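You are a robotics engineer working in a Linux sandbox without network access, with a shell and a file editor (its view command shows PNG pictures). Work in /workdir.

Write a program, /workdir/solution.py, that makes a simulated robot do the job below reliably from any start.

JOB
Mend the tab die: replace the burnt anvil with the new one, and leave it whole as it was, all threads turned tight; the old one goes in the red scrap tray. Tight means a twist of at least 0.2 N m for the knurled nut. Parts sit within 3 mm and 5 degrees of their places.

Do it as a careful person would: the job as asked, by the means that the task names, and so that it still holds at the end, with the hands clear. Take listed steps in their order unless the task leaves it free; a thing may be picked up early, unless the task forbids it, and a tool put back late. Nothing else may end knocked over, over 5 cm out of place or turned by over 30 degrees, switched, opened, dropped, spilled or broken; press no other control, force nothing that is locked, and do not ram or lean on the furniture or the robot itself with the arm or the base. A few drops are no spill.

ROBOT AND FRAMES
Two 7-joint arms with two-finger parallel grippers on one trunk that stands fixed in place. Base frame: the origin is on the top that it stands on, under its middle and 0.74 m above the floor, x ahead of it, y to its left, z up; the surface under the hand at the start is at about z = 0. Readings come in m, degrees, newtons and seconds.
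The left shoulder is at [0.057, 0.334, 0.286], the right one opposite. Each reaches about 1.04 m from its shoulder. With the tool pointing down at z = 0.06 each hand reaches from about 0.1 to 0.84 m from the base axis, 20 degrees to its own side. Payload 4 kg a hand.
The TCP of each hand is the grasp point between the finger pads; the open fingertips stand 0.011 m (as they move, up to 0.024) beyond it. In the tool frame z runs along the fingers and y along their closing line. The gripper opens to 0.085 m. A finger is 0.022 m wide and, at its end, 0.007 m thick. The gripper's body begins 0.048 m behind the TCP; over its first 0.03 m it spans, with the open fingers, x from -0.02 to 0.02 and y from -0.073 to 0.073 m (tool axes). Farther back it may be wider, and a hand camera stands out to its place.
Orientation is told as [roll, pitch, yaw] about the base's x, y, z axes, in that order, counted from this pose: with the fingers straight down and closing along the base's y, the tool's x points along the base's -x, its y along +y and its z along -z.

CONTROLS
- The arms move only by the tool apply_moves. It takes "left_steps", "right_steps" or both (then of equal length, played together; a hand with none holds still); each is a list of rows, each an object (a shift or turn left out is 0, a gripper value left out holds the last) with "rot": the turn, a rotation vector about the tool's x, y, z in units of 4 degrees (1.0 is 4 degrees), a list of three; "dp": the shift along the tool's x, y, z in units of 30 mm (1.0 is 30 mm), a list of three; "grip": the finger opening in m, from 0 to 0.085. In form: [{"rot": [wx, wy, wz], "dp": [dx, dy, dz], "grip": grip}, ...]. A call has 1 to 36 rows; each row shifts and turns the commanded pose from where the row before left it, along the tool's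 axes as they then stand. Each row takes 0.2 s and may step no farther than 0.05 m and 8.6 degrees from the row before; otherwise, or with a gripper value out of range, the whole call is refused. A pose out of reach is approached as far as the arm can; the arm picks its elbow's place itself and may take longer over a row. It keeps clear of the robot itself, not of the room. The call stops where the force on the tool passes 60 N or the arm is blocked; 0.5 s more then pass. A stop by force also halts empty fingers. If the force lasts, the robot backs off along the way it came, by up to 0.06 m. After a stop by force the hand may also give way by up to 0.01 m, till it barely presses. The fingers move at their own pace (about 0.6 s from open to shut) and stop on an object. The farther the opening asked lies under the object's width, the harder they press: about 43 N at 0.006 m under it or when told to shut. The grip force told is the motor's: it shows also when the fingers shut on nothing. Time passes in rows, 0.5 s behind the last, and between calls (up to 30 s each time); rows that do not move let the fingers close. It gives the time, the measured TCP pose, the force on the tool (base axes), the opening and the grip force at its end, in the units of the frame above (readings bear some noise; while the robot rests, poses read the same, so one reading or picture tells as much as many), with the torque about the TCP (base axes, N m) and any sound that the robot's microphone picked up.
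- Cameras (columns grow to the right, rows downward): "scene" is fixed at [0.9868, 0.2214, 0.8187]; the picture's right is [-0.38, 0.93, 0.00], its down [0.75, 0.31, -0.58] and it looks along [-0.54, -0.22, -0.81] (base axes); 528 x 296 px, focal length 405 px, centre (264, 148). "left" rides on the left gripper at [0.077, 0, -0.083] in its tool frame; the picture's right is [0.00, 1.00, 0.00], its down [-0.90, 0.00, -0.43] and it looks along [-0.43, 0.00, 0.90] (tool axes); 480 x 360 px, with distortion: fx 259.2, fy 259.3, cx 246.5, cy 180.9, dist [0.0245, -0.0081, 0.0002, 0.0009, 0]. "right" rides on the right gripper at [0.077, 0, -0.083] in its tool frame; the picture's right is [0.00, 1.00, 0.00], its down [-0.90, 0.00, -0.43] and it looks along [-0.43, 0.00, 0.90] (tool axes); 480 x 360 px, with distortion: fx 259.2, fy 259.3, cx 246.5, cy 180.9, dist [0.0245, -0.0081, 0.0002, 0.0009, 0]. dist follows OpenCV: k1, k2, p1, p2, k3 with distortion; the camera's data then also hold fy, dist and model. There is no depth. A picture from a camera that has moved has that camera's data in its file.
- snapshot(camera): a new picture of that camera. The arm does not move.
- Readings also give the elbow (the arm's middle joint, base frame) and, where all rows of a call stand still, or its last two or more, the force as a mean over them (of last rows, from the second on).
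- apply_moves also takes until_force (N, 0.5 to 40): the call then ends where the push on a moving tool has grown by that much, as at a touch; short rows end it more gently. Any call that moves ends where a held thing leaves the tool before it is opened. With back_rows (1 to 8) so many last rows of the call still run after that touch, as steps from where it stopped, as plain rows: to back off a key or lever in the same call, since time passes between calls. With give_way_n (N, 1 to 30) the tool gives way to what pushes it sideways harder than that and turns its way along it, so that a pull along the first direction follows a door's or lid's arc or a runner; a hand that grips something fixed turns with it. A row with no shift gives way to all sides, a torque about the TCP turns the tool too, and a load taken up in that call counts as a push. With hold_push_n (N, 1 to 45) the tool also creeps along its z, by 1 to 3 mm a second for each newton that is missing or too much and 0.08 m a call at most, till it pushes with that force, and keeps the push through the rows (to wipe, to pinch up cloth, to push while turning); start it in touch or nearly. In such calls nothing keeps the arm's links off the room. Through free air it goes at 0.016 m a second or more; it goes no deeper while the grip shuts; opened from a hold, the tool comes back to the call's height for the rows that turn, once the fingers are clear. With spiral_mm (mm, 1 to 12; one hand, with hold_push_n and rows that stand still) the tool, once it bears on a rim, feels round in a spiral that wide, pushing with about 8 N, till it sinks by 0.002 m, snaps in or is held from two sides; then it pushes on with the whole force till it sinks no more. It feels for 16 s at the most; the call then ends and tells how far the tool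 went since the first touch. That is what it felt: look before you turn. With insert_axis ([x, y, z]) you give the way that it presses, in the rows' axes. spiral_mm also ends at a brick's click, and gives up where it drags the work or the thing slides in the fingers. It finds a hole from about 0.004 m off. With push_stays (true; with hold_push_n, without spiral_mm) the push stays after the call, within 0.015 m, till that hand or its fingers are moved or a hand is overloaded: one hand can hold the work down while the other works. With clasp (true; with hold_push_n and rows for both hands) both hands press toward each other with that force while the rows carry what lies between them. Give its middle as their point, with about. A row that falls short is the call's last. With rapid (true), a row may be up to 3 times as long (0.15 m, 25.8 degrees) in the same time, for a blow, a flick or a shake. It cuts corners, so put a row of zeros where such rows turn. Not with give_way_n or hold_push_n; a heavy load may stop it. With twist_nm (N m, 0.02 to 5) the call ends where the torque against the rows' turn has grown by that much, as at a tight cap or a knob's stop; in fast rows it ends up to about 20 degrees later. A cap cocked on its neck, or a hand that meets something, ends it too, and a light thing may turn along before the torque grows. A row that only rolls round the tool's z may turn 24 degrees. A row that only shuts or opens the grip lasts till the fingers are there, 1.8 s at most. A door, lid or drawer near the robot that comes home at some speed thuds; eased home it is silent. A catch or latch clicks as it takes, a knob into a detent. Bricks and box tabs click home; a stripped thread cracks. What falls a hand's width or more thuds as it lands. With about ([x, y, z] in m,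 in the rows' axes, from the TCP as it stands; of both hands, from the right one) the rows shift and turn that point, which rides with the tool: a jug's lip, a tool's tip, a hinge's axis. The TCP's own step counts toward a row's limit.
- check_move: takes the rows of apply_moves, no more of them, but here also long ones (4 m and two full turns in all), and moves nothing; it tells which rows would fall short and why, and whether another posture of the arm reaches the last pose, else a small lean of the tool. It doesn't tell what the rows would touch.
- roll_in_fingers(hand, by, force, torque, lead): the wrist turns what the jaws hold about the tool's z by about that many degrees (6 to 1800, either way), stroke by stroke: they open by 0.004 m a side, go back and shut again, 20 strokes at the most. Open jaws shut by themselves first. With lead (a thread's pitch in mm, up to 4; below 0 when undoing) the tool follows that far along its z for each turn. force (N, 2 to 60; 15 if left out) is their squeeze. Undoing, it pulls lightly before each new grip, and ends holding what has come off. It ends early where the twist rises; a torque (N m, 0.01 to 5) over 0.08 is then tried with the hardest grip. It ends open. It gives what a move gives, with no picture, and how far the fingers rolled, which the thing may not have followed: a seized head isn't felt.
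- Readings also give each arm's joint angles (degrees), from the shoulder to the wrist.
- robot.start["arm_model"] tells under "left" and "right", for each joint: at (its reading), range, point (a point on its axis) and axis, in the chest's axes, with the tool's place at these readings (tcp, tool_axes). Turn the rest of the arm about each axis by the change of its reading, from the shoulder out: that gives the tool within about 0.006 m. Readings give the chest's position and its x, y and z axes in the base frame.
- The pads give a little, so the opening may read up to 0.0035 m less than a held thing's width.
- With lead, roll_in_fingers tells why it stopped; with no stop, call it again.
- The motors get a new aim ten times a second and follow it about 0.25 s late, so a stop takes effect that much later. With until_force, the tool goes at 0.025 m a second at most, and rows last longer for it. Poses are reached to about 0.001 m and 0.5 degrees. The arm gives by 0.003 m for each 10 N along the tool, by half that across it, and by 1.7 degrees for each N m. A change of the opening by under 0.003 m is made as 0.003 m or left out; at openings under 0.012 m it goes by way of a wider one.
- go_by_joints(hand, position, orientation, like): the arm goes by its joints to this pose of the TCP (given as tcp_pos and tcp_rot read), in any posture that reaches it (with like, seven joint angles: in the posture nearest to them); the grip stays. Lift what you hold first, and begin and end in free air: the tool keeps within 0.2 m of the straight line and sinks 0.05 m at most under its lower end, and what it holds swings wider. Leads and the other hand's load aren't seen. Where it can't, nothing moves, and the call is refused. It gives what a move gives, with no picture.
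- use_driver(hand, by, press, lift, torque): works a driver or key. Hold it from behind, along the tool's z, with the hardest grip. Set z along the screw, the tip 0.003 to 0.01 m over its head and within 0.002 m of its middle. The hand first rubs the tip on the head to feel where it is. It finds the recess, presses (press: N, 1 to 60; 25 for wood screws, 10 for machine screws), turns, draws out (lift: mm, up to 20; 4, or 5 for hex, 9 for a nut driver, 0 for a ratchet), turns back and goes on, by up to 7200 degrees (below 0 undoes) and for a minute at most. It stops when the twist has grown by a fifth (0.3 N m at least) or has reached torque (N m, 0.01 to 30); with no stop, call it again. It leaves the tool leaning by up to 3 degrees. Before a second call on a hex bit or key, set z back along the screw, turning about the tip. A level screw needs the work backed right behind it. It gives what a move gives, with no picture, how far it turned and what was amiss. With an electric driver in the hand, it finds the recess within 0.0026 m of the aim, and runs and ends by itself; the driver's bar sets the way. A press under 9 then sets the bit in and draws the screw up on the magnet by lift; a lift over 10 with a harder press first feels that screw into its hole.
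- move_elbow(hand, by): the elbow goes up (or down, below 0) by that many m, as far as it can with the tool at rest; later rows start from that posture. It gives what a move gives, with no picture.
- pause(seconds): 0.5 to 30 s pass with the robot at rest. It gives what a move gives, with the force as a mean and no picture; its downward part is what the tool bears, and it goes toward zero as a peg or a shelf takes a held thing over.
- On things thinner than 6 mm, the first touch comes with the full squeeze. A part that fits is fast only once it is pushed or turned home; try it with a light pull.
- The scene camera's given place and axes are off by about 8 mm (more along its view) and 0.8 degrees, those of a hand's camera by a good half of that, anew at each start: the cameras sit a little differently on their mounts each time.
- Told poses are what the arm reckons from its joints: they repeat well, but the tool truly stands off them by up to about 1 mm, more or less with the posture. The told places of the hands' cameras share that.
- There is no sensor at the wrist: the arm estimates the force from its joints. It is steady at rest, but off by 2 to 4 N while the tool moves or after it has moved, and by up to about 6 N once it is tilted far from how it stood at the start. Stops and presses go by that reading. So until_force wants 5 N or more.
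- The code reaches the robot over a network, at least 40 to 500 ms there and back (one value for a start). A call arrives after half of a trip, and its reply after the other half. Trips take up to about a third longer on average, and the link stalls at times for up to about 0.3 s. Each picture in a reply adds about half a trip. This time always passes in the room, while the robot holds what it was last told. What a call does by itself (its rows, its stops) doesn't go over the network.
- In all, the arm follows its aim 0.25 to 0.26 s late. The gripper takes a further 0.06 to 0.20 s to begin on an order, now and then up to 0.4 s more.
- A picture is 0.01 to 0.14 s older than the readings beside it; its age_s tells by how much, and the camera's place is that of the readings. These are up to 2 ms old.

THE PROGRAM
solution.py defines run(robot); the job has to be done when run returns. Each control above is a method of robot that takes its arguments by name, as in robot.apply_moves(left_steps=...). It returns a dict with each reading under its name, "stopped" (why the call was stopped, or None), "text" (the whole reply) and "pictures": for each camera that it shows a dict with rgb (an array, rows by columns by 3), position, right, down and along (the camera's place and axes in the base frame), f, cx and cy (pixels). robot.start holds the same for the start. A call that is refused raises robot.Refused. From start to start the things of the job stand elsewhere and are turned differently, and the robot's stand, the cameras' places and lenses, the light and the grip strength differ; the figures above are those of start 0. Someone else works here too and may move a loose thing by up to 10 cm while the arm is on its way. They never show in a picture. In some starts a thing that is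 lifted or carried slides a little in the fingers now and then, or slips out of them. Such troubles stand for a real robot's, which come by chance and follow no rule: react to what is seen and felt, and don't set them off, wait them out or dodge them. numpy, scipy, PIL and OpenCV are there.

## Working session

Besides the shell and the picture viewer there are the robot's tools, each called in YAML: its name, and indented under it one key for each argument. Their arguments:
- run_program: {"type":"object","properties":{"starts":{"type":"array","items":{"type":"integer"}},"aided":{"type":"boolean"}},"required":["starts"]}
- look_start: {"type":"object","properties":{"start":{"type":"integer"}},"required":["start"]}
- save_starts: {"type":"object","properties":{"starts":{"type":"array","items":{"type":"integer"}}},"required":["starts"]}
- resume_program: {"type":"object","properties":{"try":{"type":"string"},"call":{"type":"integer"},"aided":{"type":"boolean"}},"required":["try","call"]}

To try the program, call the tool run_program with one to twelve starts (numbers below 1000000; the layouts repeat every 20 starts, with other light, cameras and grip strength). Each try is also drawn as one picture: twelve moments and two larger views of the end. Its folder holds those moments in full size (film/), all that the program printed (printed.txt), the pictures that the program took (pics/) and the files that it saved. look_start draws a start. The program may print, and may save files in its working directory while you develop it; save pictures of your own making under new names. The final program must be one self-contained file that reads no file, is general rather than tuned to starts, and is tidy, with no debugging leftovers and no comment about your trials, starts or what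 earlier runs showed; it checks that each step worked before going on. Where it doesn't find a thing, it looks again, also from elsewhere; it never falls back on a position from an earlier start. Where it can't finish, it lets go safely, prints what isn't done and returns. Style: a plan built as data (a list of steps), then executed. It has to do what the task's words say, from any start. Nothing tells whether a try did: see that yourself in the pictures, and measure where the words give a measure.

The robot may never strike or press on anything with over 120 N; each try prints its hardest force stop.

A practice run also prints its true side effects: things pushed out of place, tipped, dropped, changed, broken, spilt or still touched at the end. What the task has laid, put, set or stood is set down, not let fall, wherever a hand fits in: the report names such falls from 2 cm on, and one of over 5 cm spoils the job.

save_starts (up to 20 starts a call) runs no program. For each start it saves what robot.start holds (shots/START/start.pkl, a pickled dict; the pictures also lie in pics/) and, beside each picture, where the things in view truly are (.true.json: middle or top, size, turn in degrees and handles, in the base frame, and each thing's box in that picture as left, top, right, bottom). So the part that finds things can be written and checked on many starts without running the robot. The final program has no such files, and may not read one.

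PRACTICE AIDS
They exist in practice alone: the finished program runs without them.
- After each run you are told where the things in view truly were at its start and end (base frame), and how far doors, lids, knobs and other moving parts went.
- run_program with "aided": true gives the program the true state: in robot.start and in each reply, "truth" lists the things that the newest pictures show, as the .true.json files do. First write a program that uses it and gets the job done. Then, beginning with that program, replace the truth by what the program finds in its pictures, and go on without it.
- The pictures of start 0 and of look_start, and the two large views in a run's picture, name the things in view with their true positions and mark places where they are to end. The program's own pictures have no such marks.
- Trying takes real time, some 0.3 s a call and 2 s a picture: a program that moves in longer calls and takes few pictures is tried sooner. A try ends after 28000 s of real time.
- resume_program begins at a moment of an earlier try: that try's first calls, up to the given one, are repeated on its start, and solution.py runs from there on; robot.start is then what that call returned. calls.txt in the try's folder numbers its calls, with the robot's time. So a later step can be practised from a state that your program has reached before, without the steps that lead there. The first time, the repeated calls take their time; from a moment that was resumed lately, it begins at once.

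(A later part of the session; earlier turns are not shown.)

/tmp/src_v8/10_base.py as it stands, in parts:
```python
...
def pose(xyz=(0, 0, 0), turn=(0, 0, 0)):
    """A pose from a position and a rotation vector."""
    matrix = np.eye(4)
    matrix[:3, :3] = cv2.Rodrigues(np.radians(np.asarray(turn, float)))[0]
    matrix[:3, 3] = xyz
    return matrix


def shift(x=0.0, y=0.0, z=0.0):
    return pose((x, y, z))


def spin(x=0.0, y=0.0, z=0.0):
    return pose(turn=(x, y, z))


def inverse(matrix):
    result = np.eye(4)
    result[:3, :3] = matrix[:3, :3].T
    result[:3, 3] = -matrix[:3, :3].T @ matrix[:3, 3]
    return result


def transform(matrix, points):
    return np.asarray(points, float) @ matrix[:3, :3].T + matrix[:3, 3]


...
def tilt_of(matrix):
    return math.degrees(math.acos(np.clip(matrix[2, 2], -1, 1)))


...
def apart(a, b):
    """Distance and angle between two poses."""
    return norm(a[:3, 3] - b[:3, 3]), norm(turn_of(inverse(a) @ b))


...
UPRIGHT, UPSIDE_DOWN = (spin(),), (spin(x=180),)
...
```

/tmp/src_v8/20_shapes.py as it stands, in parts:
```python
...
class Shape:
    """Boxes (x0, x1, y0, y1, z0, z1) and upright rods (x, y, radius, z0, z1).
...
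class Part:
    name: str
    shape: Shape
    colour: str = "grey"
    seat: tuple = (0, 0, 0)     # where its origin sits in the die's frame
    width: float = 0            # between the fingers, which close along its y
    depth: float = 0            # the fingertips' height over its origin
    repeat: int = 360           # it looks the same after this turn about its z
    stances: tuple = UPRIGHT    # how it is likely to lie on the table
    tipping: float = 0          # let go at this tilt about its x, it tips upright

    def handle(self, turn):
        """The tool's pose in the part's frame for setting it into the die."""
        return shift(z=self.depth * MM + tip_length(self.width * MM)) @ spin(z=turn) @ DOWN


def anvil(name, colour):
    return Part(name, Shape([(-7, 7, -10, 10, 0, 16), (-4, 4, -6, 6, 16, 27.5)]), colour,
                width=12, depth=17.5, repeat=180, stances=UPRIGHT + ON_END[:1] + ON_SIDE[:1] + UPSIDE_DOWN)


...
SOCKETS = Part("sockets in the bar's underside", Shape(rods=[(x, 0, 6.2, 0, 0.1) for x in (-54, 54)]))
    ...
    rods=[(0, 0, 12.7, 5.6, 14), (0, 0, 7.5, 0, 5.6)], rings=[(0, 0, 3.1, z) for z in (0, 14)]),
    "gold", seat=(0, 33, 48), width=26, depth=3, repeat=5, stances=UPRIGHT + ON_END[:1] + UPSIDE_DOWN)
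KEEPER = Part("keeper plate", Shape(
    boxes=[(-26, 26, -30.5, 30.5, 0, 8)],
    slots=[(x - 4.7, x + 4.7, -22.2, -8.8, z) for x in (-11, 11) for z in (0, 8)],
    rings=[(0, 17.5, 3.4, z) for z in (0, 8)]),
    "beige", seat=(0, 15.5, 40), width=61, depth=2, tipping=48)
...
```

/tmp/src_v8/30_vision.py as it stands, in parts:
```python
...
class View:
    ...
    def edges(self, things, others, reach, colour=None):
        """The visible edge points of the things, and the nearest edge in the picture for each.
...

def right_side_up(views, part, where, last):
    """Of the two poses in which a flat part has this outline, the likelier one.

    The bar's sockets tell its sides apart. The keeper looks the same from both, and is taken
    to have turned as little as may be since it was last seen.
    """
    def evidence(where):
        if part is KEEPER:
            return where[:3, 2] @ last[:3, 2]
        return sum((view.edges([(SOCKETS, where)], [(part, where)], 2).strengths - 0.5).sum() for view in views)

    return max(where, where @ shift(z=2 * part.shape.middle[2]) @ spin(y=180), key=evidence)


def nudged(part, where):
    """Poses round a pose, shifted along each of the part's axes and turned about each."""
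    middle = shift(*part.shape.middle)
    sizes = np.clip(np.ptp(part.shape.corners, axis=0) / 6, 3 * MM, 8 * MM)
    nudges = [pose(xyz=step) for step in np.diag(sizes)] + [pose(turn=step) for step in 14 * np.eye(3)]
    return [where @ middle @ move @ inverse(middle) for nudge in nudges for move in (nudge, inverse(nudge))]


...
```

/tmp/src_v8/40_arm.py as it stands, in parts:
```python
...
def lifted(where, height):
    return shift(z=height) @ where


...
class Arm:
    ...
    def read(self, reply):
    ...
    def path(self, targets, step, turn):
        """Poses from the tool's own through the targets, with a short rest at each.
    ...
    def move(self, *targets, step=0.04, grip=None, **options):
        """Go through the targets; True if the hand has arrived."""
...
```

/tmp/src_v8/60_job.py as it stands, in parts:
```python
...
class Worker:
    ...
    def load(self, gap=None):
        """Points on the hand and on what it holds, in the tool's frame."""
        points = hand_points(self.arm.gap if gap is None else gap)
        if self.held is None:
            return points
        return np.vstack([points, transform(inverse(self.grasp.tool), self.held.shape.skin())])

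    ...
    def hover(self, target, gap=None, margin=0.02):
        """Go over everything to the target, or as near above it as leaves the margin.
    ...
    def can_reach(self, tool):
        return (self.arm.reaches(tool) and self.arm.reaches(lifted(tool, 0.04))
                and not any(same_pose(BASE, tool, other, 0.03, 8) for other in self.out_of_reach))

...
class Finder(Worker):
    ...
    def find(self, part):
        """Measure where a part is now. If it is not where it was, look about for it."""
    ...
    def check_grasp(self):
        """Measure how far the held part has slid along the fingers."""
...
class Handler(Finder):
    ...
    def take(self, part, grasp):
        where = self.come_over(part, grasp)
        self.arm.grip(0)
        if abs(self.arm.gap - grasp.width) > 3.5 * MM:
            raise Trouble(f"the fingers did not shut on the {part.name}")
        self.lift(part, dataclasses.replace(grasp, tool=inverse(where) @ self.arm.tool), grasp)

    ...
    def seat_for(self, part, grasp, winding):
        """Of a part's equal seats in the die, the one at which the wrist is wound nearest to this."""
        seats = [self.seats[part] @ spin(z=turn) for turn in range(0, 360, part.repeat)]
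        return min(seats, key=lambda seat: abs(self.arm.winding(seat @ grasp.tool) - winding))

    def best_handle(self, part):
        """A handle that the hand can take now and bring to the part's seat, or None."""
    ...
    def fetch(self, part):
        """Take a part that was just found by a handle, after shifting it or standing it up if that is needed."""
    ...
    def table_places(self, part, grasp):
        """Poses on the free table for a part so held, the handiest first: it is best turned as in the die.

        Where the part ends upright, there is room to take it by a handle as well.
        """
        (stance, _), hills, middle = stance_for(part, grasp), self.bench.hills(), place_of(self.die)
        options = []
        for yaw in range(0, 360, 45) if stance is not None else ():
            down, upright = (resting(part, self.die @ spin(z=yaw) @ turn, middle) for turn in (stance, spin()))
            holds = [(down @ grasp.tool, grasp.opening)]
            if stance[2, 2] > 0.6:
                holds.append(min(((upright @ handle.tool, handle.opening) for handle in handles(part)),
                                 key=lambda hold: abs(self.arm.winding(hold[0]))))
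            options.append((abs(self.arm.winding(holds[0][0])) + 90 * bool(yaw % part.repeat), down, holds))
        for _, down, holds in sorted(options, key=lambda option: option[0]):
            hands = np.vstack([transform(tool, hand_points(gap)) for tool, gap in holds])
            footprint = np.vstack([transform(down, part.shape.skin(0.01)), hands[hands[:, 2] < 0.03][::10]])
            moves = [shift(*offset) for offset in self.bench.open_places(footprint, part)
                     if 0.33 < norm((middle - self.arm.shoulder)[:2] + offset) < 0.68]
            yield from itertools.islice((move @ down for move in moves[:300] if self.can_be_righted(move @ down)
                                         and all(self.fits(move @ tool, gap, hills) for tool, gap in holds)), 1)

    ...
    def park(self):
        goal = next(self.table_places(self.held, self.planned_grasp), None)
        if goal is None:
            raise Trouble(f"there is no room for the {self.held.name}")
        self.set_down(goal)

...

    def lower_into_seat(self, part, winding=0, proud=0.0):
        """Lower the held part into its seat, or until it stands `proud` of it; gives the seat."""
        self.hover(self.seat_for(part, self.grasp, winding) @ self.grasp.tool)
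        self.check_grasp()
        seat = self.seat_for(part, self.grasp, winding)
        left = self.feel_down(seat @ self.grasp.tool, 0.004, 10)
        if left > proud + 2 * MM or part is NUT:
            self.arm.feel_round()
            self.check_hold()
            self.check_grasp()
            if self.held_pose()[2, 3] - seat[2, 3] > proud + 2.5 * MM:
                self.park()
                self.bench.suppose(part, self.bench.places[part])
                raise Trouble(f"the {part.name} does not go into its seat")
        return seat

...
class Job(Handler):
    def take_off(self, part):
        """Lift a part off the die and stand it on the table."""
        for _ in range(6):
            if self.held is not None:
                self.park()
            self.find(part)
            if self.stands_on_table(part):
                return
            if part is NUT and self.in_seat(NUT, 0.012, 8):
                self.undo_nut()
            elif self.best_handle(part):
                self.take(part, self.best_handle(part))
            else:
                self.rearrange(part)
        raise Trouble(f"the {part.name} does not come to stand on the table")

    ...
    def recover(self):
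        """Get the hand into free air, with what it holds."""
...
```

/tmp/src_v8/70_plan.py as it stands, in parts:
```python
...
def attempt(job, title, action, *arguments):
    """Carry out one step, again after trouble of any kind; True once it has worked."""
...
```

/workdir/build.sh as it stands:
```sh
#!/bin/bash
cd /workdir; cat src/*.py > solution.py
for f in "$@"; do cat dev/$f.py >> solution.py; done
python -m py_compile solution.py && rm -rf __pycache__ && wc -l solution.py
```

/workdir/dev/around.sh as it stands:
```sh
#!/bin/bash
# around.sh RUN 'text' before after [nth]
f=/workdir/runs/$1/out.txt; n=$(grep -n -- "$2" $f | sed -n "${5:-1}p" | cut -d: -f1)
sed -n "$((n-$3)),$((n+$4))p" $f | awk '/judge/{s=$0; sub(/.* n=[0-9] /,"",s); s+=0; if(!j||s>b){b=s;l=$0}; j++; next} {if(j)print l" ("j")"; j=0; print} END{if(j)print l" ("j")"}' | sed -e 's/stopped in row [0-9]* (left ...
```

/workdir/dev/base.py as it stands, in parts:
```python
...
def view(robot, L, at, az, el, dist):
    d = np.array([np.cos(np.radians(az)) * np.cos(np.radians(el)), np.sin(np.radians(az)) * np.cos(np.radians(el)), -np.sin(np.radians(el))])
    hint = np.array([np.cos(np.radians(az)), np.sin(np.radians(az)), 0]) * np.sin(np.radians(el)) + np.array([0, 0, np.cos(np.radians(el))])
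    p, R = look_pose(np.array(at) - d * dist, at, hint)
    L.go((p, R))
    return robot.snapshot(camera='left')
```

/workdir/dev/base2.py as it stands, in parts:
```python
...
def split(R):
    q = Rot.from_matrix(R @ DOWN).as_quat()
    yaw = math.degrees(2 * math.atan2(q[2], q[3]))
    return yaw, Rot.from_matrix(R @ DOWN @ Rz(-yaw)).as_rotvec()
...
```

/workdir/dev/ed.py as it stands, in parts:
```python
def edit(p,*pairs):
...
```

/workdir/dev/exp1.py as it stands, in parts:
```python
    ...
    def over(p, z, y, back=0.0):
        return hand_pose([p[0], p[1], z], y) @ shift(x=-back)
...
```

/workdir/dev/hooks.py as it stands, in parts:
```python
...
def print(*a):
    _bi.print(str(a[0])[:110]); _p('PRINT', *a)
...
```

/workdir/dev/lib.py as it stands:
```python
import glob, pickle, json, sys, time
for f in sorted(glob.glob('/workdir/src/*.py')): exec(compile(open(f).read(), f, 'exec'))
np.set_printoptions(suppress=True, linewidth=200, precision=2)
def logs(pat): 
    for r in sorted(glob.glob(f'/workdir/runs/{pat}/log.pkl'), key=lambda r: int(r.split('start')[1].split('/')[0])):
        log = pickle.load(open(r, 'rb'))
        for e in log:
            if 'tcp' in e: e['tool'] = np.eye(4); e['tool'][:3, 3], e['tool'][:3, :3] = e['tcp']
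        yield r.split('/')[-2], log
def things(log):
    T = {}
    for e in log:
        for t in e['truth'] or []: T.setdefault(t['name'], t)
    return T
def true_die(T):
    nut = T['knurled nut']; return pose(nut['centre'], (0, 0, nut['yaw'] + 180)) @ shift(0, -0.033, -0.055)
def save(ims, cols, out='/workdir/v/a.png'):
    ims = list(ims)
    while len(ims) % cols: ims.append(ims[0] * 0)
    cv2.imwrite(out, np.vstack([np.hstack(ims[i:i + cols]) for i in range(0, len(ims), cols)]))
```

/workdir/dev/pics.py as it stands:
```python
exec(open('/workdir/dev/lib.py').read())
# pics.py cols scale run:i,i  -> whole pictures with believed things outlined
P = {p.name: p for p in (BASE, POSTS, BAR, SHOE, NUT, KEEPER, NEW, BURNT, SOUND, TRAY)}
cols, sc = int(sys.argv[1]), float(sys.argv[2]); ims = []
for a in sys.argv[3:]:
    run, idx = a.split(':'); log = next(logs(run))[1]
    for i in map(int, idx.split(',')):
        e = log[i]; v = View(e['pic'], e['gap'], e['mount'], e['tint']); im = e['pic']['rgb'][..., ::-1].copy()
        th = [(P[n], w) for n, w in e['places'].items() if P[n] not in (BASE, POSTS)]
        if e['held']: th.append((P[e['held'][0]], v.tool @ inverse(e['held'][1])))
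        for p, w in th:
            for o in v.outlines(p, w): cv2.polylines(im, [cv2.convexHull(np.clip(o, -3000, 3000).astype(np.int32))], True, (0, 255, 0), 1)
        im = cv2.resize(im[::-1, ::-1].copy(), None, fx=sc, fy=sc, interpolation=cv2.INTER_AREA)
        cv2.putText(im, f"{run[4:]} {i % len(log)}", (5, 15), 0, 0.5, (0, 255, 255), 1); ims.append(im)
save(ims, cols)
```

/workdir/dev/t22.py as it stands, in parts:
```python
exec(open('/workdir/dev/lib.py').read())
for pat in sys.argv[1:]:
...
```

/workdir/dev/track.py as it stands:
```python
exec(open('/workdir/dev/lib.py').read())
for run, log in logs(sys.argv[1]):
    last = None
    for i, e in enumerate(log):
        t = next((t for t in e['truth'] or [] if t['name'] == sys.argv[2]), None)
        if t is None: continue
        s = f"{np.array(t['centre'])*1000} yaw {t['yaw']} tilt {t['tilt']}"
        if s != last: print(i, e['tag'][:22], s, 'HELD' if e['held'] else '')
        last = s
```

```bash
cd /workdir && cat > /tmp/e.py <<'E'
import sys; sys.path.insert(0,'/workdir/dev')
from ed import edit
edit('src/20_shapes.py',
('''    stances: tuple = UPRIGHT    # how''','''    turns: tuple = (0,)         # the turns about its z with which it may sit in its seat
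    stances: tuple = UPRIGHT    # how'''),
('''    return Part(name, Shape([(-7, 7, -10, 10, 0, 16), (-4, 4, -6, 6, 16, 27.5)]), colour,
                width=12, depth=17.5, repeat=180, stances=''','''    return Part(name, Shape([(-7, 7, -10, 10, 0, 16), (-4, 4, -6, 6, 16, 27.5)]), colour, width=12, depth=17.5,
                repeat=180, turns=(0, 180), stances='''),
('''width=26, depth=3, repeat=5, stances=''','''width=26, depth=3, repeat=5, turns=tuple(range(0, 360, 5)),
    stances='''))
edit('src/30_vision.py',
(('def right_side_up(','def nudged('),'''def right_way_round(views, part, where, last):
    """Of the poses in which the bar or the keeper has this outline, the likeliest, given its last pose.

    The bar's sockets tell its sides apart. The keeper looks the same from both; but a falling plate
    tumbles rather than spins, so if its ends have changed places, it has turned over.
    """
    def evidence(where):
        along, _, upright = np.diag(inverse(last) @ where)[:3]
        if part is KEEPER:
            return 2 * along + upright
        return along + sum((view.edges([(SOCKETS, where)], [(part, where)], 2).strengths - 0.5).sum() for view in views)

    middle = shift(*part.shape.middle)
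    turns = [spin(z=yaw) @ spin(y=flip) for yaw in range(0, 360, part.repeat) for flip in (0, 180)]
    return max((where @ middle @ turn @ inverse(middle) for turn in turns), key=evidence)


'''),
('right_side_up(views','right_way_round(views'))
edit('src/60_job.py',
('for turn in range(0, 360, part.repeat)]\n        return min(seats','for turn in part.turns]\n        return min(seats'),
('90 * bool(yaw % part.repeat)','90 * (yaw not in part.turns)'),
('''    def lower_into_seat(self, part, winding=0, proud=0.0):
        """Lower the held part into its seat, or until it stands `proud` of it; gives the seat."""
''','''    def line_up(self):
        """If the keeper is held, bring it beside the die in line with its seat.

        It crosses the die only lengthwise: should it fall and turn over there, it goes end over end, which shows.
        """
        beside = self.seats[KEEPER] @ shift(y=0.085) @ self.grasp.tool
        if self.held is KEEPER and self.can_reach(beside):
            self.hover(beside)

    def lower_into_seat(self, part, winding=0, proud=0.0):
        """Lower the held part into its seat, or until it stands `proud` of it; gives the seat."""
        self.line_up()
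'''),
('''                self.take(part, self.best_handle(part))
''','''                self.take(part, self.best_handle(part))
                self.line_up()
'''))
E
python /tmp/e.py; awk 'length>120' src/*.py; grep -n "right_side_up" -r dev | head; W=170 dev/around.sh 042_start2203 'nowhere to be seen' 400 6 | grep -E "judge|picture|STEP|PRINT" | tail -60 | cut -c1-110 | tr '\n' ';'
```

```text
 #208 picture 55; #216 picture 56; judge keeper plate xyZ n=1 0.89 moved 0.7 0.5 err [-0.2 1.3 0. ] yaw -0.2 tilt 0.0/0 (1); #218 picture 57; judge keeper plate xyZ n=1 0.90 moved 0.4 0.0 err [-0.6 1.4 0. ] yaw -0.2 tilt 0.0/0 (1); #225 picture 58;STEP seek cpu 173; #230 picture 59; #232 picture 60; #234 picture 61; judge keeper plate xyzXYZ n=3 0.89 moved 16.3 32.2 err [ 0.4 1.2 -0.3] yaw 0.9 tilt 32.2/32 (31);STEP grab cpu 197; #236 picture 62; judge keeper plate xyZ n=1 0.88 moved 0.1 0.1 err [ 0.3 1.1 -0.3] yaw 0.9 tilt 32.2/32 (1); #239 picture 63; judge keeper plate xyZ n=1 0.91 moved 0.2 0.1 err [ 0.4 0.9 -0.3] yaw 0.9 tilt 32.2/32 (1); #245 picture 64; #251 picture 65; judge keeper plate xyZ n=1 0.23 moved 2.3 0.3 err [-7.6 11.6 21.3] yaw 1.0 tilt 48.0/0 (1); #253 picture 66; #255 picture 67; judge keeper plate xyZ n=3 0.89 moved 0.6 1.9 err [-0.2 1.4 0. ] yaw 0.9 tilt 0.0/0 (3); #257 picture 68; judge keeper plate xyZ n=1 0.90 moved 0.5 0.0 err [-0.7 1.2 0. ] yaw 0.9 tilt 0.0/0 (1); #265 picture 69;STEP seek cpu 211; #270 picture 70; #272 picture 71; #274 picture 72; judge keeper plate xyzXYZ n=3 0.92 moved 16.2 30.0 err [-0.4 1.1 0.6] yaw 0.3 tilt 30.0/149 (34);STEP grab cpu 234; #276 picture 73; judge keeper plate xyZ n=1 0.92 moved 0.4 0.4 err [0.1 1.1 0.6] yaw -0.1 tilt 30.0/149 (1); #279 picture 74; judge keeper plate xyZ n=1 0.88 moved 0.6 0.2 err [-0.4 1.3 0.6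] yaw 0.1 tilt 30.0/149 (1); #285 picture 75; #291 picture 76; judge keeper plate xyZ n=1 0.89 moved 1.1 0.8 err [-0. 1.3 0. ] yaw 0.0 tilt 0.0/180 (1); #293 picture 77; judge keeper plate xyZ n=1 0.91 moved 0.3 0.0 err [-0.3 1. 0. ] yaw 0.1 tilt 0.0/180 (1); #300 picture 78;STEP seek cpu 245; #305 picture 79; #307 picture 80; #309 picture 81; judge keeper plate xyzXYZ n=3 0.65 moved 5.6 7.7 (14); #311 picture 82; #313 picture 83; #315 picture 84; judge keeper plate xyzXYZ n=3 0.53 moved 3.6 12.9 (10); #317 picture 85; #319 picture 86; #321 picture 87; #323 picture 88; #325 picture 89; #327 picture 90; #329 picture 91; #331 picture 92;PRINT seek: the keeper plate is nowhere to be seen; #337 picture 93;
```

```bash
cd /workdir && python dev/pics.py 4 0.7 042_start2203:79,80,81,82,83,84,93,94; python dev/track.py 042_start2203 'keeper plate' | awk '$1>=77 && $1<=102'; W=150 dev/around.sh 042_start2203 'nowhere to be seen' 0 22 | grep -E "judge|picture|STEP|PRINT"
```

```text
78 grab [551.  90.  64.] yaw 0.0 tilt 180 HELD
102 grab [700. 150.  29.] yaw 0.0 tilt 179 HELD
PRINT seek: the keeper plate is nowhere to be seen
 #337 picture 93
 #339 picture 94
 #341 picture 95
 judge keeper plate xyzXYZ n=3 0.64 moved 5.4 8.4 (12)
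```

View /workdir/v/a.png

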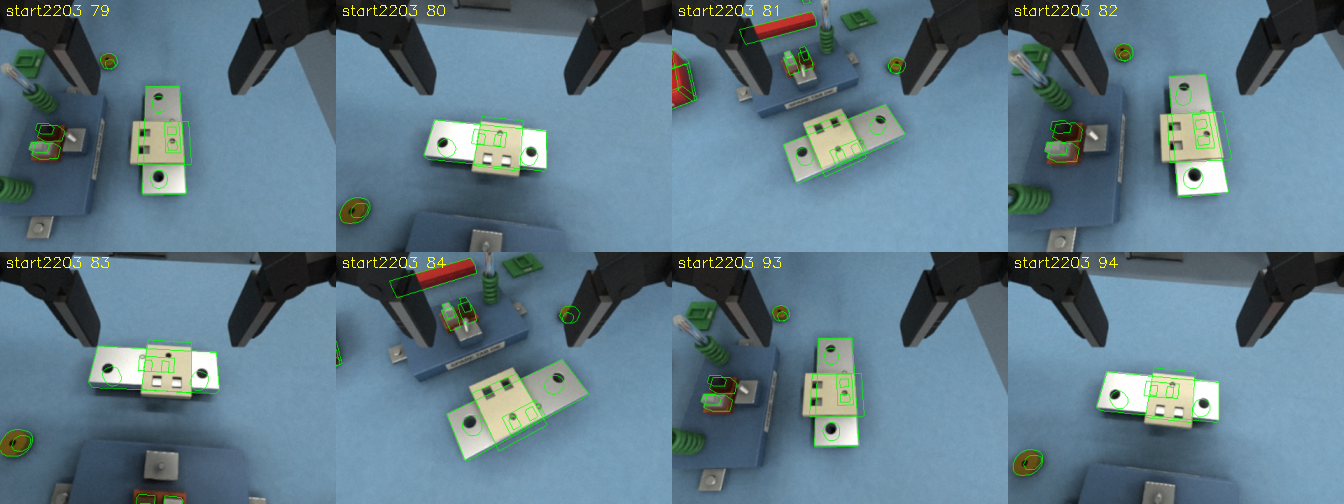

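```bash
cd /workdir && cat > dev/kd.py <<'E'

# ---- keeper drop statistics (not part of the final program) ----
def _truth(name):
    return next((t for t in _J.get('truth') or [] if t['name'] == name), None)
def _drops(job):
    rng = np.random.default_rng(int(abs(job.robot.start['pictures']['scene']['position'][0]) * 1e6))
    data = []
    for n in range(13):
        back = n % 3 == 2
        def grab(job):
            if job.held is None: job.find(KEEPER); job.fetch(KEEPER)
            job.line_up()
            if not back:
                start = lifted(job.seats[KEEPER] @ job.grasp.tool, 0.02)
                job.hover(start); job.move(start, step=0.01)
            job.check_grasp()
        if not attempt(job, 'grab', grab) or n == 12: break
        before = _truth('keeper plate')
        play = job.arm.play; k = int(rng.integers(5, 9) if back else rng.integers(4, 7))
        def drop_play(rows, **o):
            rows = [dict(r) for r in rows[:k + 3]]; rows[min(k, len(rows) - 1)]['grip'] = job.grasp.width + 0.014
            play(rows, **o); job.arm.stop = 'left the tool'
        job.arm.play = drop_play
        try: job.hover(job.seats[KEEPER] @ job.grasp.tool) if back else job.line_up()
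        except Trouble: pass
        del job.arm.play
        last = job.bench.places[KEEPER]; at = job.arm.tool
        def seek(job): job.recover(); job.find(KEEPER)
        ok = attempt(job, 'seek', seek); after = _truth('keeper plate')
        data.append(dict(back=back, k=k, die=job.die, last=last, at=at, found=job.bench.places[KEEPER] if ok else None, before=before, after=after))
        _pk.dump(data, open('drops.pkl', 'wb'))
        if not ok: break
    _bi.print('drops', len(data), 'tilt', (_truth('keeper plate') or {}).get('tilt'))
    if job.held: job.park()
PLAN = PLAN[:6] + [('drops', _drops)]
E
cat > dev/t22.py <<'E'
exec(open('/workdir/dev/lib.py').read())
for pat in sys.argv[1:]:
  for f in sorted(glob.glob(f'/workdir/runs/{pat}/drops.pkl')):
    for n, d in enumerate(pickle.load(open(f, 'rb'))):
        b, a, D = d['before'], d['after'], inverse(d['die'])
        if d['found'] is None: print(f.split('/')[-2][9:], n, 'none'); continue
        w = D @ d['found']; c = transform(w, KEEPER.shape.middle) * 1000
        psi = math.degrees(math.atan2(-w[0, 1], w[1, 1])); ta, tb = a and a['tilt'], b and b['tilt']
        wrong = a and b and abs((ta if tb < 90 else 180 - ta) - tilt_of(w)) > 8
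        print(f.split('/')[-2][9:], n, 'B' if d['back'] else 'O', d['k'], *c.round().astype(int), 'psi', round(psi), 'tilt', round(tilt_of(w)), 'true', tb, ta, 'WRONG' if wrong else '')
E
./build.sh hooks kd
```

```text
1864 solution.py
```

run_program:
  starts: [2303,2304,2309,2315]
  aided: true

```text
start 2303: the program ran to its end; ended at 519 s after 175 calls; force stops 0; side effects: none; picture: runs/043_start2303/film.png
truly, at the start (base frame, m): new anvil middle [0.474, -0.117, 0.014], turned 171.0 degrees; keeper plate middle [0.55, 0.091, 0.044], turned -180.0 degrees; upper die shoe middle [0.55, 0.063, 0.073], turned -180.0 degrees; knurled nut middle [0.55, 0.108, 0.055], turned -180.0 degrees; stop bar middle [0.55, 0.057, 0.096], turned 180.0 degrees; red scrap tray top [0.765, 0.02, 0.004], turned -177.0 degrees; anvil holder middle [0.4, -0.015, 0.005], turned 180.0 degrees; die leaflet middle [0.524, -0.276, 0.133], turned 174.0 degrees
truly, at the end (base frame, m): new anvil middle [0.474, -0.117, 0.014], turned 171.0 degrees; keeper plate middle [0.715, 0.165, 0.004], turned -44.0 degrees; upper die shoe middle [0.535, 0.21, 0.013], turned 180.0 degrees; knurled nut middle [0.4, 0.12, 0.007], turned -177.0 degrees; stop bar middle [0.551, -0.045, 0.007], turned -180.0 degrees; red scrap tray top [0.765, 0.02, 0.004], turned -177.0 degrees; scrap tray middle [0.765, 0.02, 0.015], turned -177.0 degrees; die leaflet middle [0.524, -0.276, 0.133], turned 174.0 degrees
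CRASH KeyError(Part(name='keeper plate', shape=<<run_path>.Shape object at 0x7f48d710e250>, colour='beige', seat=(0, 15.5, 40), width=61, depth=2, repeat=36
drops: Part(name='keeper plate', shape=<<run_path>.Shape object at 0x7f48d710e250>, colour='beige', seat=(0, 1
CRASH KeyError(Part(name='keeper plate', shape=<<run_path>.Shape object at 0x7f48d710e250>, colour='beige', seat=(0, 15.5, 40), width=61, depth=2, repeat=36
drops: Part(name='keeper plate', shape=<<run_path>.Shape object at 0x7f48d710e250>, colour='beige', seat=(0, 1
CRASH KeyError(Part(name='keeper plate', shape=<<run_path>.Shape object at 0x7f48d710e250>, colour='beige', seat=(0, 15.5, 40), width=61, depth=2, repeat=36
drops: Part(name='keeper plate', shape=<<run_path>.Shape object at 0x7f48d710e250>, colour='beige', seat=(0, 1
CRASH KeyError(Part(name='keeper plate', shape=<<run_path>.Shape object at 0x7f48d710e250>, colour='beige', seat=(0, 15.5, 40), width=61, depth=2, repeat=36
drops: Part(name='keeper plate', shape=<<run_path>.Shape object at 0x7f48d710e250>, colour='beige', seat=(0, 1
CRASH KeyError(Part(name='keeper plate', shape=<<run_path>.Shape object at 0x7f48d710e250>, colour='beige', seat=(0, 15.5, 40), width=61, depth=2, repeat=36
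drops: Part(name='keeper plate', shape=<<run_path>.Shape object at 0x7f48d710e250>, colour='beige', seat=(0, 1
CRASH KeyError(Part(name='keeper plate', shape=<<run_path>.Shape object at 0x7f48d710e250>, colour='beige', seat=(0, 15.5, 40), width=61, depth=2, repeat=36
drops: Part(name='keeper plate', shape=<<run_path>.Shape object at 0x7f48d710e250>, colour='beige', seat=(0, 1
CRASH KeyError(Part(name='keeper plate', shape=<<run_path>.Shape object at 0x7f48d710e250>, colour='beige', seat=(0, 15.5, 40), width=61, depth=2, repeat=36
drops: Part(name='keeper plate', shape=<<run_path>.Shape object at 0x7f48d710e250>, colour='beige', seat=(0, 1
Not done: drops.

start 2304: the program ran to its end; ended at 2277 s after 726 calls; force stops 0; side effects: none; picture: runs/043_start2304/film.png
truly, at the start (base frame, m): anvil middle [0.511, 0.025, 0.038], turned -180.0 degrees; new anvil middle [0.42, -0.092, 0.007], turned 163.0 degrees; keeper plate middle [0.5, 0.041, 0.044], turned -180.0 degrees; upper die shoe middle [0.5, 0.013, 0.073], turned -180.0 degrees; knurled nut middle [0.5, 0.058, 0.055], turned -180.0 degrees; stop bar middle [0.5, 0.007, 0.096], turned 180.0 degrees; burnt anvil middle [0.489, 0.025, 0.038], turned -180.0 degrees; red scrap tray top [0.715, -0.03, 0.004], turned -177.0 degrees; die leaflet middle [0.51, -0.277, 0.133], turned 179.0 degrees; anvil holder middle [0.467, -0.128, 0.005], turned 168.0 degrees
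truly, at the end (base frame, m): anvil middle [0.511, 0.025, 0.038], turned -180.0 degrees; new anvil middle [0.42, -0.092, 0.007], turned 163.0 degrees; keeper plate middle [0.35, 0.1, 0.004], turned 180.0 degrees; upper die shoe middle [0.68, 0.13, 0.013], turned 180.0 degrees; knurled nut middle [0.575, -0.095, 0.007], turned -169.0 degrees; stop bar middle [0.486, 0.146, 0.007], turned 179.0 degrees; burnt anvil middle [0.489, 0.025, 0.038], turned 180.0 degrees; red scrap tray top [0.715, -0.03, 0.004], turned -177.0 degrees; anvil holder middle [0.467, -0.128, 0.005], turned 168.0 degrees; scrap tray middle [0.715, -0.03, 0.015], turned -177.0 degrees; die leaflet middle [0.51, -0.277, 0.133], turned 179.0 degrees
drops 12 tilt 0
The die is mended.

start 2309: the program ran to its end; ended at 438 s after 135 calls; force stops 0; side effects: none; picture: runs/043_start2309/film.png
truly, at the start (base frame, m): new anvil middle [0.418, 0.131, 0.014], turned 145.0 degrees; keeper plate middle [0.325, 0.241, 0.044], turned -135.0 degrees; upper die shoe middle [0.344, 0.221, 0.073], turned -135.0 degrees; knurled nut middle [0.313, 0.253, 0.055], turned -135.0 degrees; stop bar middle [0.349, 0.217, 0.096], turned -135.0 degrees; red scrap tray top [0.527, 0.343, 0.004], turned -132.0 degrees; die leaflet middle [0.529, -0.07, 0.133], turned -143.0 degrees; anvil holder middle [0.293, 0.06, 0.005], turned -135.0 degrees; yellow plug middle [0.659, 0.58, 0.007], turned 135.0 degrees; scrap tray middle [0.527, 0.343, 0.015], turned -132.0 degrees; black plug middle [0.681, 0.532, 0.007], turned 135.0 degrees; red plug middle [0.714, 0.494, 0.007], turned 135.0 degrees
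truly, at the end (base frame, m): anvil middle [0.343, 0.237, 0.038], turned -135.0 degrees; new anvil middle [0.418, 0.131, 0.014], turned 145.0 degrees; keeper plate middle [0.367, 0.095, 0.004], turned -135.0 degrees; knurled nut middle [0.455, 0.245, 0.007], turned -94.0 degrees; stop bar middle [0.517, 0.2, 0.007], turned -135.0 degrees; burnt anvil middle [0.328, 0.222, 0.038], turned -135.0 degrees; red scrap tray top [0.527, 0.343, 0.004], turned -132.0 degrees; anvil holder middle [0.293, 0.06, 0.005], turned -135.0 degrees; die leaflet middle [0.529, -0.07, 0.133], turned -143.0 degrees; scrap tray middle [0.527, 0.343, 0.015], turned -132.0 degrees
CRASH KeyError(Part(name='keeper plate', shape=<<run_path>.Shape object at 0x7f3eeb232250>, colour='beige', seat=(0, 15.5, 40), width=61, depth=2, repeat=36
drops: Part(name='keeper plate', shape=<<run_path>.Shape object at 0x7f3eeb232250>, colour='beige', seat=(0, 1
CRASH KeyError(Part(name='keeper plate', shape=<<run_path>.Shape object at 0x7f3eeb232250>, colour='beige', seat=(0, 15.5, 40), width=61, depth=2, repeat=36
drops: Part(name='keeper plate', shape=<<run_path>.Shape object at 0x7f3eeb232250>, colour='beige', seat=(0, 1
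CRASH KeyError(Part(name='keeper plate', shape=<<run_path>.Shape object at 0x7f3eeb232250>, colour='beige', seat=(0, 15.5, 40), width=61, depth=2, repeat=36
drops: Part(name='keeper plate', shape=<<run_path>.Shape object at 0x7f3eeb232250>, colour='beige', seat=(0, 1
CRASH KeyError(Part(name='keeper plate', shape=<<run_path>.Shape object at 0x7f3eeb232250>, colour='beige', seat=(0, 15.5, 40), width=61, depth=2, repeat=36
drops: Part(name='keeper plate', shape=<<run_path>.Shape object at 0x7f3eeb232250>, colour='beige', seat=(0, 1
CRASH KeyError(Part(name='keeper plate', shape=<<run_path>.Shape object at 0x7f3eeb232250>, colour='beige', seat=(0, 15.5, 40), width=61, depth=2, repeat=36
drops: Part(name='keeper plate', shape=<<run_path>.Shape object at 0x7f3eeb232250>, colour='beige', seat=(0, 1
CRASH KeyError(Part(name='keeper plate', shape=<<run_path>.Shape object at 0x7f3eeb232250>, colour='beige', seat=(0, 15.5, 40), width=61, depth=2, repeat=36
drops: Part(name='keeper plate', shape=<<run_path>.Shape object at 0x7f3eeb232250>, colour='beige', seat=(0, 1
CRASH KeyError(Part(name='keeper plate', shape=<<run_path>.Shape object at 0x7f3eeb232250>, colour='beige', seat=(0, 15.5, 40), width=61, depth=2, repeat=36
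drops: Part(name='keeper plate', shape=<<run_path>.Shape object at 0x7f3eeb232250>, colour='beige', seat=(0, 1
Not done: drops.

start 2315: the program ran to its end; ended at 3286 s after 1162 calls; force stops 0; side effects: none; picture: runs/043_start2315/film.png
truly, at the start (base frame, m): anvil middle [0.611, 0.025, 0.038], turned -180.0 degrees; new anvil middle [0.573, -0.071, 0.014], turned -10.0 degrees; keeper plate middle [0.6, 0.041, 0.044], turned -180.0 degrees; upper die shoe middle [0.6, 0.013, 0.073], turned -180.0 degrees; knurled nut middle [0.6, 0.058, 0.055], turned -180.0 degrees; stop bar middle [0.6, 0.007, 0.096], turned 180.0 degrees; burnt anvil middle [0.589, 0.025, 0.038], turned -180.0 degrees; red scrap tray top [0.815, -0.03, 0.004], turned -177.0 degrees; die leaflet middle [0.613, -0.325, 0.133], turned -178.0 degrees; anvil holder middle [0.45, -0.065, 0.005], turned 180.0 degrees
truly, at the end (base frame, m): anvil middle [0.611, 0.025, 0.038], turned -180.0 degrees; new anvil middle [0.572, -0.071, 0.014], turned -9.0 degrees; keeper plate middle [0.601, 0.25, 0.004], turned -45.0 degrees; upper die shoe middle [0.405, 0.1, 0.013], turned -180.0 degrees; knurled nut middle [0.51, -0.125, 0.007], turned -172.0 degrees; stop bar middle [0.586, 0.131, 0.007], turned -161.0 degrees; burnt anvil middle [0.589, 0.025, 0.038], turned 179.0 degrees; red scrap tray top [0.815, -0.03, 0.004], turned -177.0 degrees; anvil holder middle [0.45, -0.065, 0.005], turned -180.0 degrees; scrap tray middle [0.815, -0.03, 0.015], turned -177.0 degrees
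grab: the keeper plate slipped out of the fingers
grab: the keeper plate slipped out of the fingers
grab: the hand did not get there
The left hand stays where it is, lifted.
grab: the hand did not get there
The left hand stays where it is, lifted.
grab: the hand did not get there
The left hand stays where it is, lifted.
grab: the hand did not get there
The left hand stays where it is, lifted.
grab: the hand did not get there
The left hand stays where it is, lifted.
grab: the hand did not get there
The left hand stays where it is, lifted.
grab: the hand did not get there
drops 4 tilt 90
drops: the hand did not get there
The left hand stays where it is, lifted.
grab: the hand did not get there
The left hand stays where it is, lifted.
grab: the hand did not get there
The left hand stays where it is, lifted.
grab: the hand did not get there
The left hand stays where it is, lifted.
grab: the hand did not get there
The left hand stays where it is, lifted.
grab: the hand did not get there
The left hand stays where it is, lifted.
grab: the hand did not get there
The left hand stays where it is, lifted.
grab: the hand did not get there
drops 0 tilt 90
drops: the hand did not get there
The left hand stays where it is, lifted.
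grab: the hand did not get there
The left hand stays where it is, lifted.
grab: the hand did not get there
The left hand stays where it is, lifted.
grab: the hand did not get there
The left hand stays where it is, lifted.
grab: the hand did not get there
The left hand stays where it is, lifted.
grab: the hand did not get there
The left hand stays where it is, lifted.
grab: the hand did not get there
The left hand stays where it is, lifted.
grab: the hand did not get there
drops 0 tilt 90
drops: the hand did not get there
The left hand stays where it is, lifted.
grab: the hand did not get there
The left hand stays where it is, lifted.
grab: the hand did not get there
grab: the keeper plate slipped out of the fingers
grab: the keeper plate slipped out of the fingers
grab: the fingers met something beside the keeper plate
grab: the keeper plate slipped out of the fingers
grab: the keeper plate slipped out of the fingers
grab: the keeper plate slipped out of the fingers
grab: the keeper plate slipped out of the fingers
grab: the keeper plate slipped out of the fingers
grab: the keeper plate slipped out of the fingers
drops 12 tilt 0
The die is mended.
```

```bash
cd /workdir && python dev/t22.py '043_*'
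```

```text
2303 0 O 5 3 75 17 psi -2 tilt 23 true 0 24 
2304 0 O 6 0 95 14 psi 3 tilt 18 true 0 18 
2304 1 O 6 1 92 13 psi 0 tilt 17 true 1 17 
2304 2 B 8 0 15 44 psi 0 tilt 0 true 0 0 
2304 3 O 6 3 99 15 psi 0 tilt 20 true 0 20 
2304 4 O 5 16 102 16 psi 161 tilt 161 true 0 161 
2304 5 B 5 -7 91 13 psi -172 tilt 165 true 0 164 
2304 6 O 5 0 115 19 psi -179 tilt 179 true 0 180 
2304 7 O 5 -1 118 19 psi 175 tilt 180 true 0 180 
2304 8 B 8 -13 -90 4 psi 6 tilt 0 true 1 0 
2304 9 O 6 0 92 13 psi 5 tilt 16 true 1 16 
2304 10 O 4 -5 88 12 psi 179 tilt 165 true 0 165 
2304 11 B 7 -18 -65 16 psi 0 tilt 24 true 0 24 
2315 0 O 4 -6 104 18 psi -170 tilt 180 true 0 180 
2315 1 O 4 -8 117 14 psi -164 tilt 162 true 0 162 
2315 2 B 6 3 124 16 psi -159 tilt 158 true 1 157 
2315 3 O 5 -1 76 23 psi -1 tilt 9 true 0 8 
2315 4 O 4 -6 164 4 psi 10 tilt 0 true 0 0 
2315 5 B 7 0 19 60 psi 4 tilt 8 true 0 8 
2315 6 O 5 -14 76 23 psi 8 tilt 8 true 0 8 
2315 7 O 4 11 128 16 psi 177 tilt 162 true 0 162 
2315 8 B 8 -10 1 56 psi -13 tilt 0 true 0 0 
2315 9 O 6 0 90 15 psi 17 tilt 20 true 0 20 
2315 10 O 5 -10 63 25 psi 0 tilt 48 true 0 48 
2315 11 B 8 10 -95 4 psi -5 tilt 0 true 0 0 
```

```bash
cd /workdir && W=250 dev/around.sh 043_start2315 'PRINT grab: the hand did not get there' 16 14 | grep -v judge; echo ----; grep -n -A14 -m1 'STEP drops' runs/043_start2309/out.txt | cut -c1-150 | tail -3; W=230 dev/around.sh 043_start2303 'Traceback' 12 0
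```

```text
 #273 [574.6 215.6 71.1] [ 0.1 53.2 135.2] F [-2.3 -3.7 -1.5] 0.0676 J 62 21 -21 48 
 #274 [573.6 214.3 439.6] [ -0.2 53.1 135.2] F [-2.6 -2.5 -0.1] 0.0676 J 31 5 36 33 
 #275 go_by {'position': [np.float64(0.4783), np.float64(0.2852), 0.44], 'orientation': [0, 0, 170], 'like': [10, 15, 0, 70, 0, 100, 0]} [478.6 285. 440.4] [ -0.1 0.3 170.1] F [-1.5 0.3 -1.4] 0.0676 J 15 0 100 4 
 #276 [583.1 204.8 149.4] [ -0.3 -0.1 -134.2] F [-0.8 0.1 0.5] 0.0852 J 39 -7 62 -54 
 #277 picture 69
 #278 check every row is in reach
 #279 [580.4 209.6 87.6] [ 0.1 18.1 135.1] F [-1.3 -0.7 -0.9] 0.0684 J 40 8 26 31 
 #280 picture 70
 #281 [580.4 210.5 87.6] [ 0.1 18.1 135.1] F [-1.1 -0.9 0. ] 0.0684 J 40 8 26 31 
 #282 {'until_force': 10} [581. 210.1 35.4] [ 0.1 18.1 135.1] F [-2.3 -1.7 -0.5] 0.0684 J 45 10 19 30 
 FEEL left 0.0
 #283 [580.8 210. 35.8] [ 0. 17.7 135.3] F [-2.6 -2.1 0.1] 0.052 J 45 10 19 30 
 #284 [580.7 210. 55.6] [ -0.1 17.7 135.3] F [-0.8 -2.2 -1.2] 0.052 J 43 9 22 30 
 #285 [ 338.7 -118.1 63.2] [ 0.5 61.5 135.6] F [-10.4 7.6 25.9] 0.052 J 62 -27 -86 13 
PRINT grab: the hand did not get there
 #286 [ 339. -117.9 78.5] [ -0.2 60. 135. ] F [-3.3 -2.9 -0.7] 0.052 J 57 -29 -80 15 
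 #287 [ 340.6 -117.3 439.8] [ -0.1 60. 135. ] F [-3.1 -2.4 -0.9] 0.052 J -2 -119 -24 108 
PRINT The left hand stays where it is, lifted.
 #288 [501.4 16.3 369.5] [ -36.9 42.2 -156. ] F [-0.9 -1. 1.5] 0.052 J 60 -175 -117 119 OOR: row 30 (row 30: joint 5, 6 at its end (1 is at the shoulder); short by 0.008 m and 5.0 degrees)
 #289 [509.9 15. 360.8] [ -39.6 48.9 -155.6] F [-2.3 0.3 -0.5] 0.052 J 65 -175 -118 116 OOR: row 2 (row 2: joint 5, 6 at its end (1 is at the shoulder); short by 0.005 m and 3.0 degrees)
PRINT grab: the hand did not get there
 #290 [508.7 15.5 367.5] [ -39.5 48.9 -156. ] F [-2.5 -1.8 0.2] 0.052 J 64 -174 -117 117 OOR: row 2 (row 2: joint 5, 6 at its end (1 is at the shoulder); short by 0.008 m and 0.0 degrees)
 #291 [508.1 17.7 379.3] [ -39.5 49.2 -156.4] F [-2. -1. 2.5] 0.052 J 63 -173 -118 118 OOR: row 1 (row 1: joint 5, 6 at its end (1 is at the shoulder); short by 0.025 m and 0.0 degrees)
PRINT The left hand stays where it is, lifted.
 #292 [510. 20.5 376.6] [ -29.9 55.7 -143.2] F [-2.1 0.1 0.7] 0.052 J 64 -174 -117 108 OOR: row 2 (row 2: joint 5, 6 at its end (1 is at the shoulder); short by 0.002 m and 3.0 degrees)
 #293 [509.8 23.8 378.3] [ -9.4 58.7 -118.6] F [-1.5 -1. 1. ] 0.052 J 63 -175 -118 95 OOR: row 3 (row 3: joint 5, 6 at its end (1 is at the shoulder); short by 0.002 m and 7.0 degrees)
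PRINT grab: the hand did not get there
 #294 [508.8 25.1 386. ] [ -9.4 58.7 -119.2] F [-1.4 0.1 -0.6] 0.052 J 62 -174 -118 96 OOR: row 2 (row 2: joint 5, 6 at its end (1 is at the shoulder); short by 0.008 m and 0.0 degrees)
 #295 [508. 26.5 394.4] [ -8.8 59. -118.6] F [-1. -0.8 1.1] 0.052 J 62 -174 -118 96 OOR: row 1 (row 1: joint 5, 6 at its end (1 is at the shoulder); short by 0.019 m and 0.0 degrees)
----
145-  #101 apply  [324.1 240.4  79.8] [  -0.1    0.  -134.8] F [-0.9 -0.7 -2. ] gap 0.0612 J 21 -8 24 -56 
146-  #102 apply  [324.8 240.7  96.7] [  -0.1    0.  -134.8] F [-0.8 -0.7 -1.6] gap 0.0612 J 18 -6 28 -57 
147-  #103 apply  [324.5 240.4  80. ] [  -0.1    0.  -134.8] F [-0.5  0.5 -1.4] gap 0.0612 J 21 -8 24 -56 
 #136 [374.8 222.1 30.2] [ 0.1 -0.1 -135.4] F [0. 0.2 0.1] 0.0772 J 33 -7 19 -56 
 #137 picture 35
 judge keeper plate xyZ n=1 0.92 moved 0.3 0.0 err [-0.5 0.5 0. ] yaw -0.4 tilt 0.0/0 (1)
 #138 [375.3 221. 30.3] [ -0.3 0.5 -135.4] F [-0.1 1.1 1.1] 0.0772 J 33 -6 19 -57 
 #139 {'until_force': 10} [375.2 220.8 20. ] [ -0.3 0.5 -135.4] F [-0.3 0.5 0.4] 0.0772 J 35 -7 17 -57 
 FEEL left 0.0
 #140 [375.3 220.8 20. ] [ -0.3 0.5 -135.4] F [-0.3 0.2 0.6] 0.0608 J 35 -7 17 -57 
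 #141 [375.2 220.2 40.4] [ -0.3 0.5 -135.4] F [-0.4 -0.4 -1.4] 0.0608 J 32 -6 21 -58 
 #142 [551.1 91.2 96. ] [0.1 0. 0.5] F [-0.5 0.4 -0.2] 0.0608 J 54 43 65 123 
 #143 [550.5 90.3 80. ] [0. 0. 0.] F [-2. 1.2 0.6] 0.0608 J 56 45 63 122 
 #144 picture 36
 GRASP keeper plate slide [ 0. -0. -0.6] [-0. 0. 0.] err [-0.7 0.8 0.8] yaw -0.0 tilt 0.1/1
Traceback (most recent call last):
```

```bash
cd /workdir && sed -n '283,287p' runs/043_start2315/calls.txt; cp solution.py /tmp/sol_kd.py; cat > solution.py <<'E'
def run(robot):
    s = robot.start
    print(s['left_tcp_pos'], s['left_elbow'], s['left_joint angles'], s['left_wrist_force'], s['left_moment'])
    robot.snapshot(camera='scene')
    robot.snapshot(camera='left')
E
```

```text
283 891.3 s apply_moves
284 893.0 s apply_moves
285 899.5 s apply_moves
286 901.2 s apply_moves
287 904.7 s apply_moves
```

resume_program:
  try: "043_start2315"
  call: 285
  aided: true

```text
start 2315: the program ran to its end; ended at 900 s after 2 calls; force stops 0; side effects: die keeper is still touched; picture: runs/044_start2315/film.png
truly, at the start (base frame, m): anvil middle [0.611, 0.025, 0.038], turned -180.0 degrees; new anvil middle [0.573, -0.071, 0.014], turned -10.0 degrees; keeper plate middle [0.6, 0.041, 0.044], turned -180.0 degrees; upper die shoe middle [0.6, 0.013, 0.073], turned -180.0 degrees; knurled nut middle [0.6, 0.058, 0.055], turned -180.0 degrees; stop bar middle [0.6, 0.007, 0.096], turned 180.0 degrees; burnt anvil middle [0.589, 0.025, 0.038], turned -180.0 degrees; red scrap tray top [0.815, -0.03, 0.004], turned -177.0 degrees; die leaflet middle [0.613, -0.325, 0.133], turned -178.0 degrees; anvil holder middle [0.45, -0.065, 0.005], turned 180.0 degrees
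truly, at the end (base frame, m): anvil middle [0.611, 0.025, 0.038], turned -180.0 degrees; new anvil middle [0.573, -0.071, 0.014], turned -10.0 degrees; keeper plate middle [0.36, -0.139, 0.03], turned 45.0 degrees; upper die shoe middle [0.405, 0.1, 0.013], turned -180.0 degrees; knurled nut middle [0.51, -0.125, 0.007], turned -172.0 degrees; stop bar middle [0.589, 0.116, 0.007], turned -155.0 degrees; burnt anvil middle [0.589, 0.025, 0.038], turned -180.0 degrees; red scrap tray top [0.815, -0.03, 0.004], turned -177.0 degrees; anvil holder middle [0.45, -0.065, 0.005], turned 180.0 degrees; die leaflet middle [0.613, -0.325, 0.133], turned -178.0 degrees
[0.3389, -0.1181, 0.0631] [0.292, 0.042, 0.4881] [52.1, 61.7, -24.8, 137.6, -26.7, -85.5, 13.4] [-10.4, 7.6, 25.9] [-0.19, -0.5, 0.46]
```

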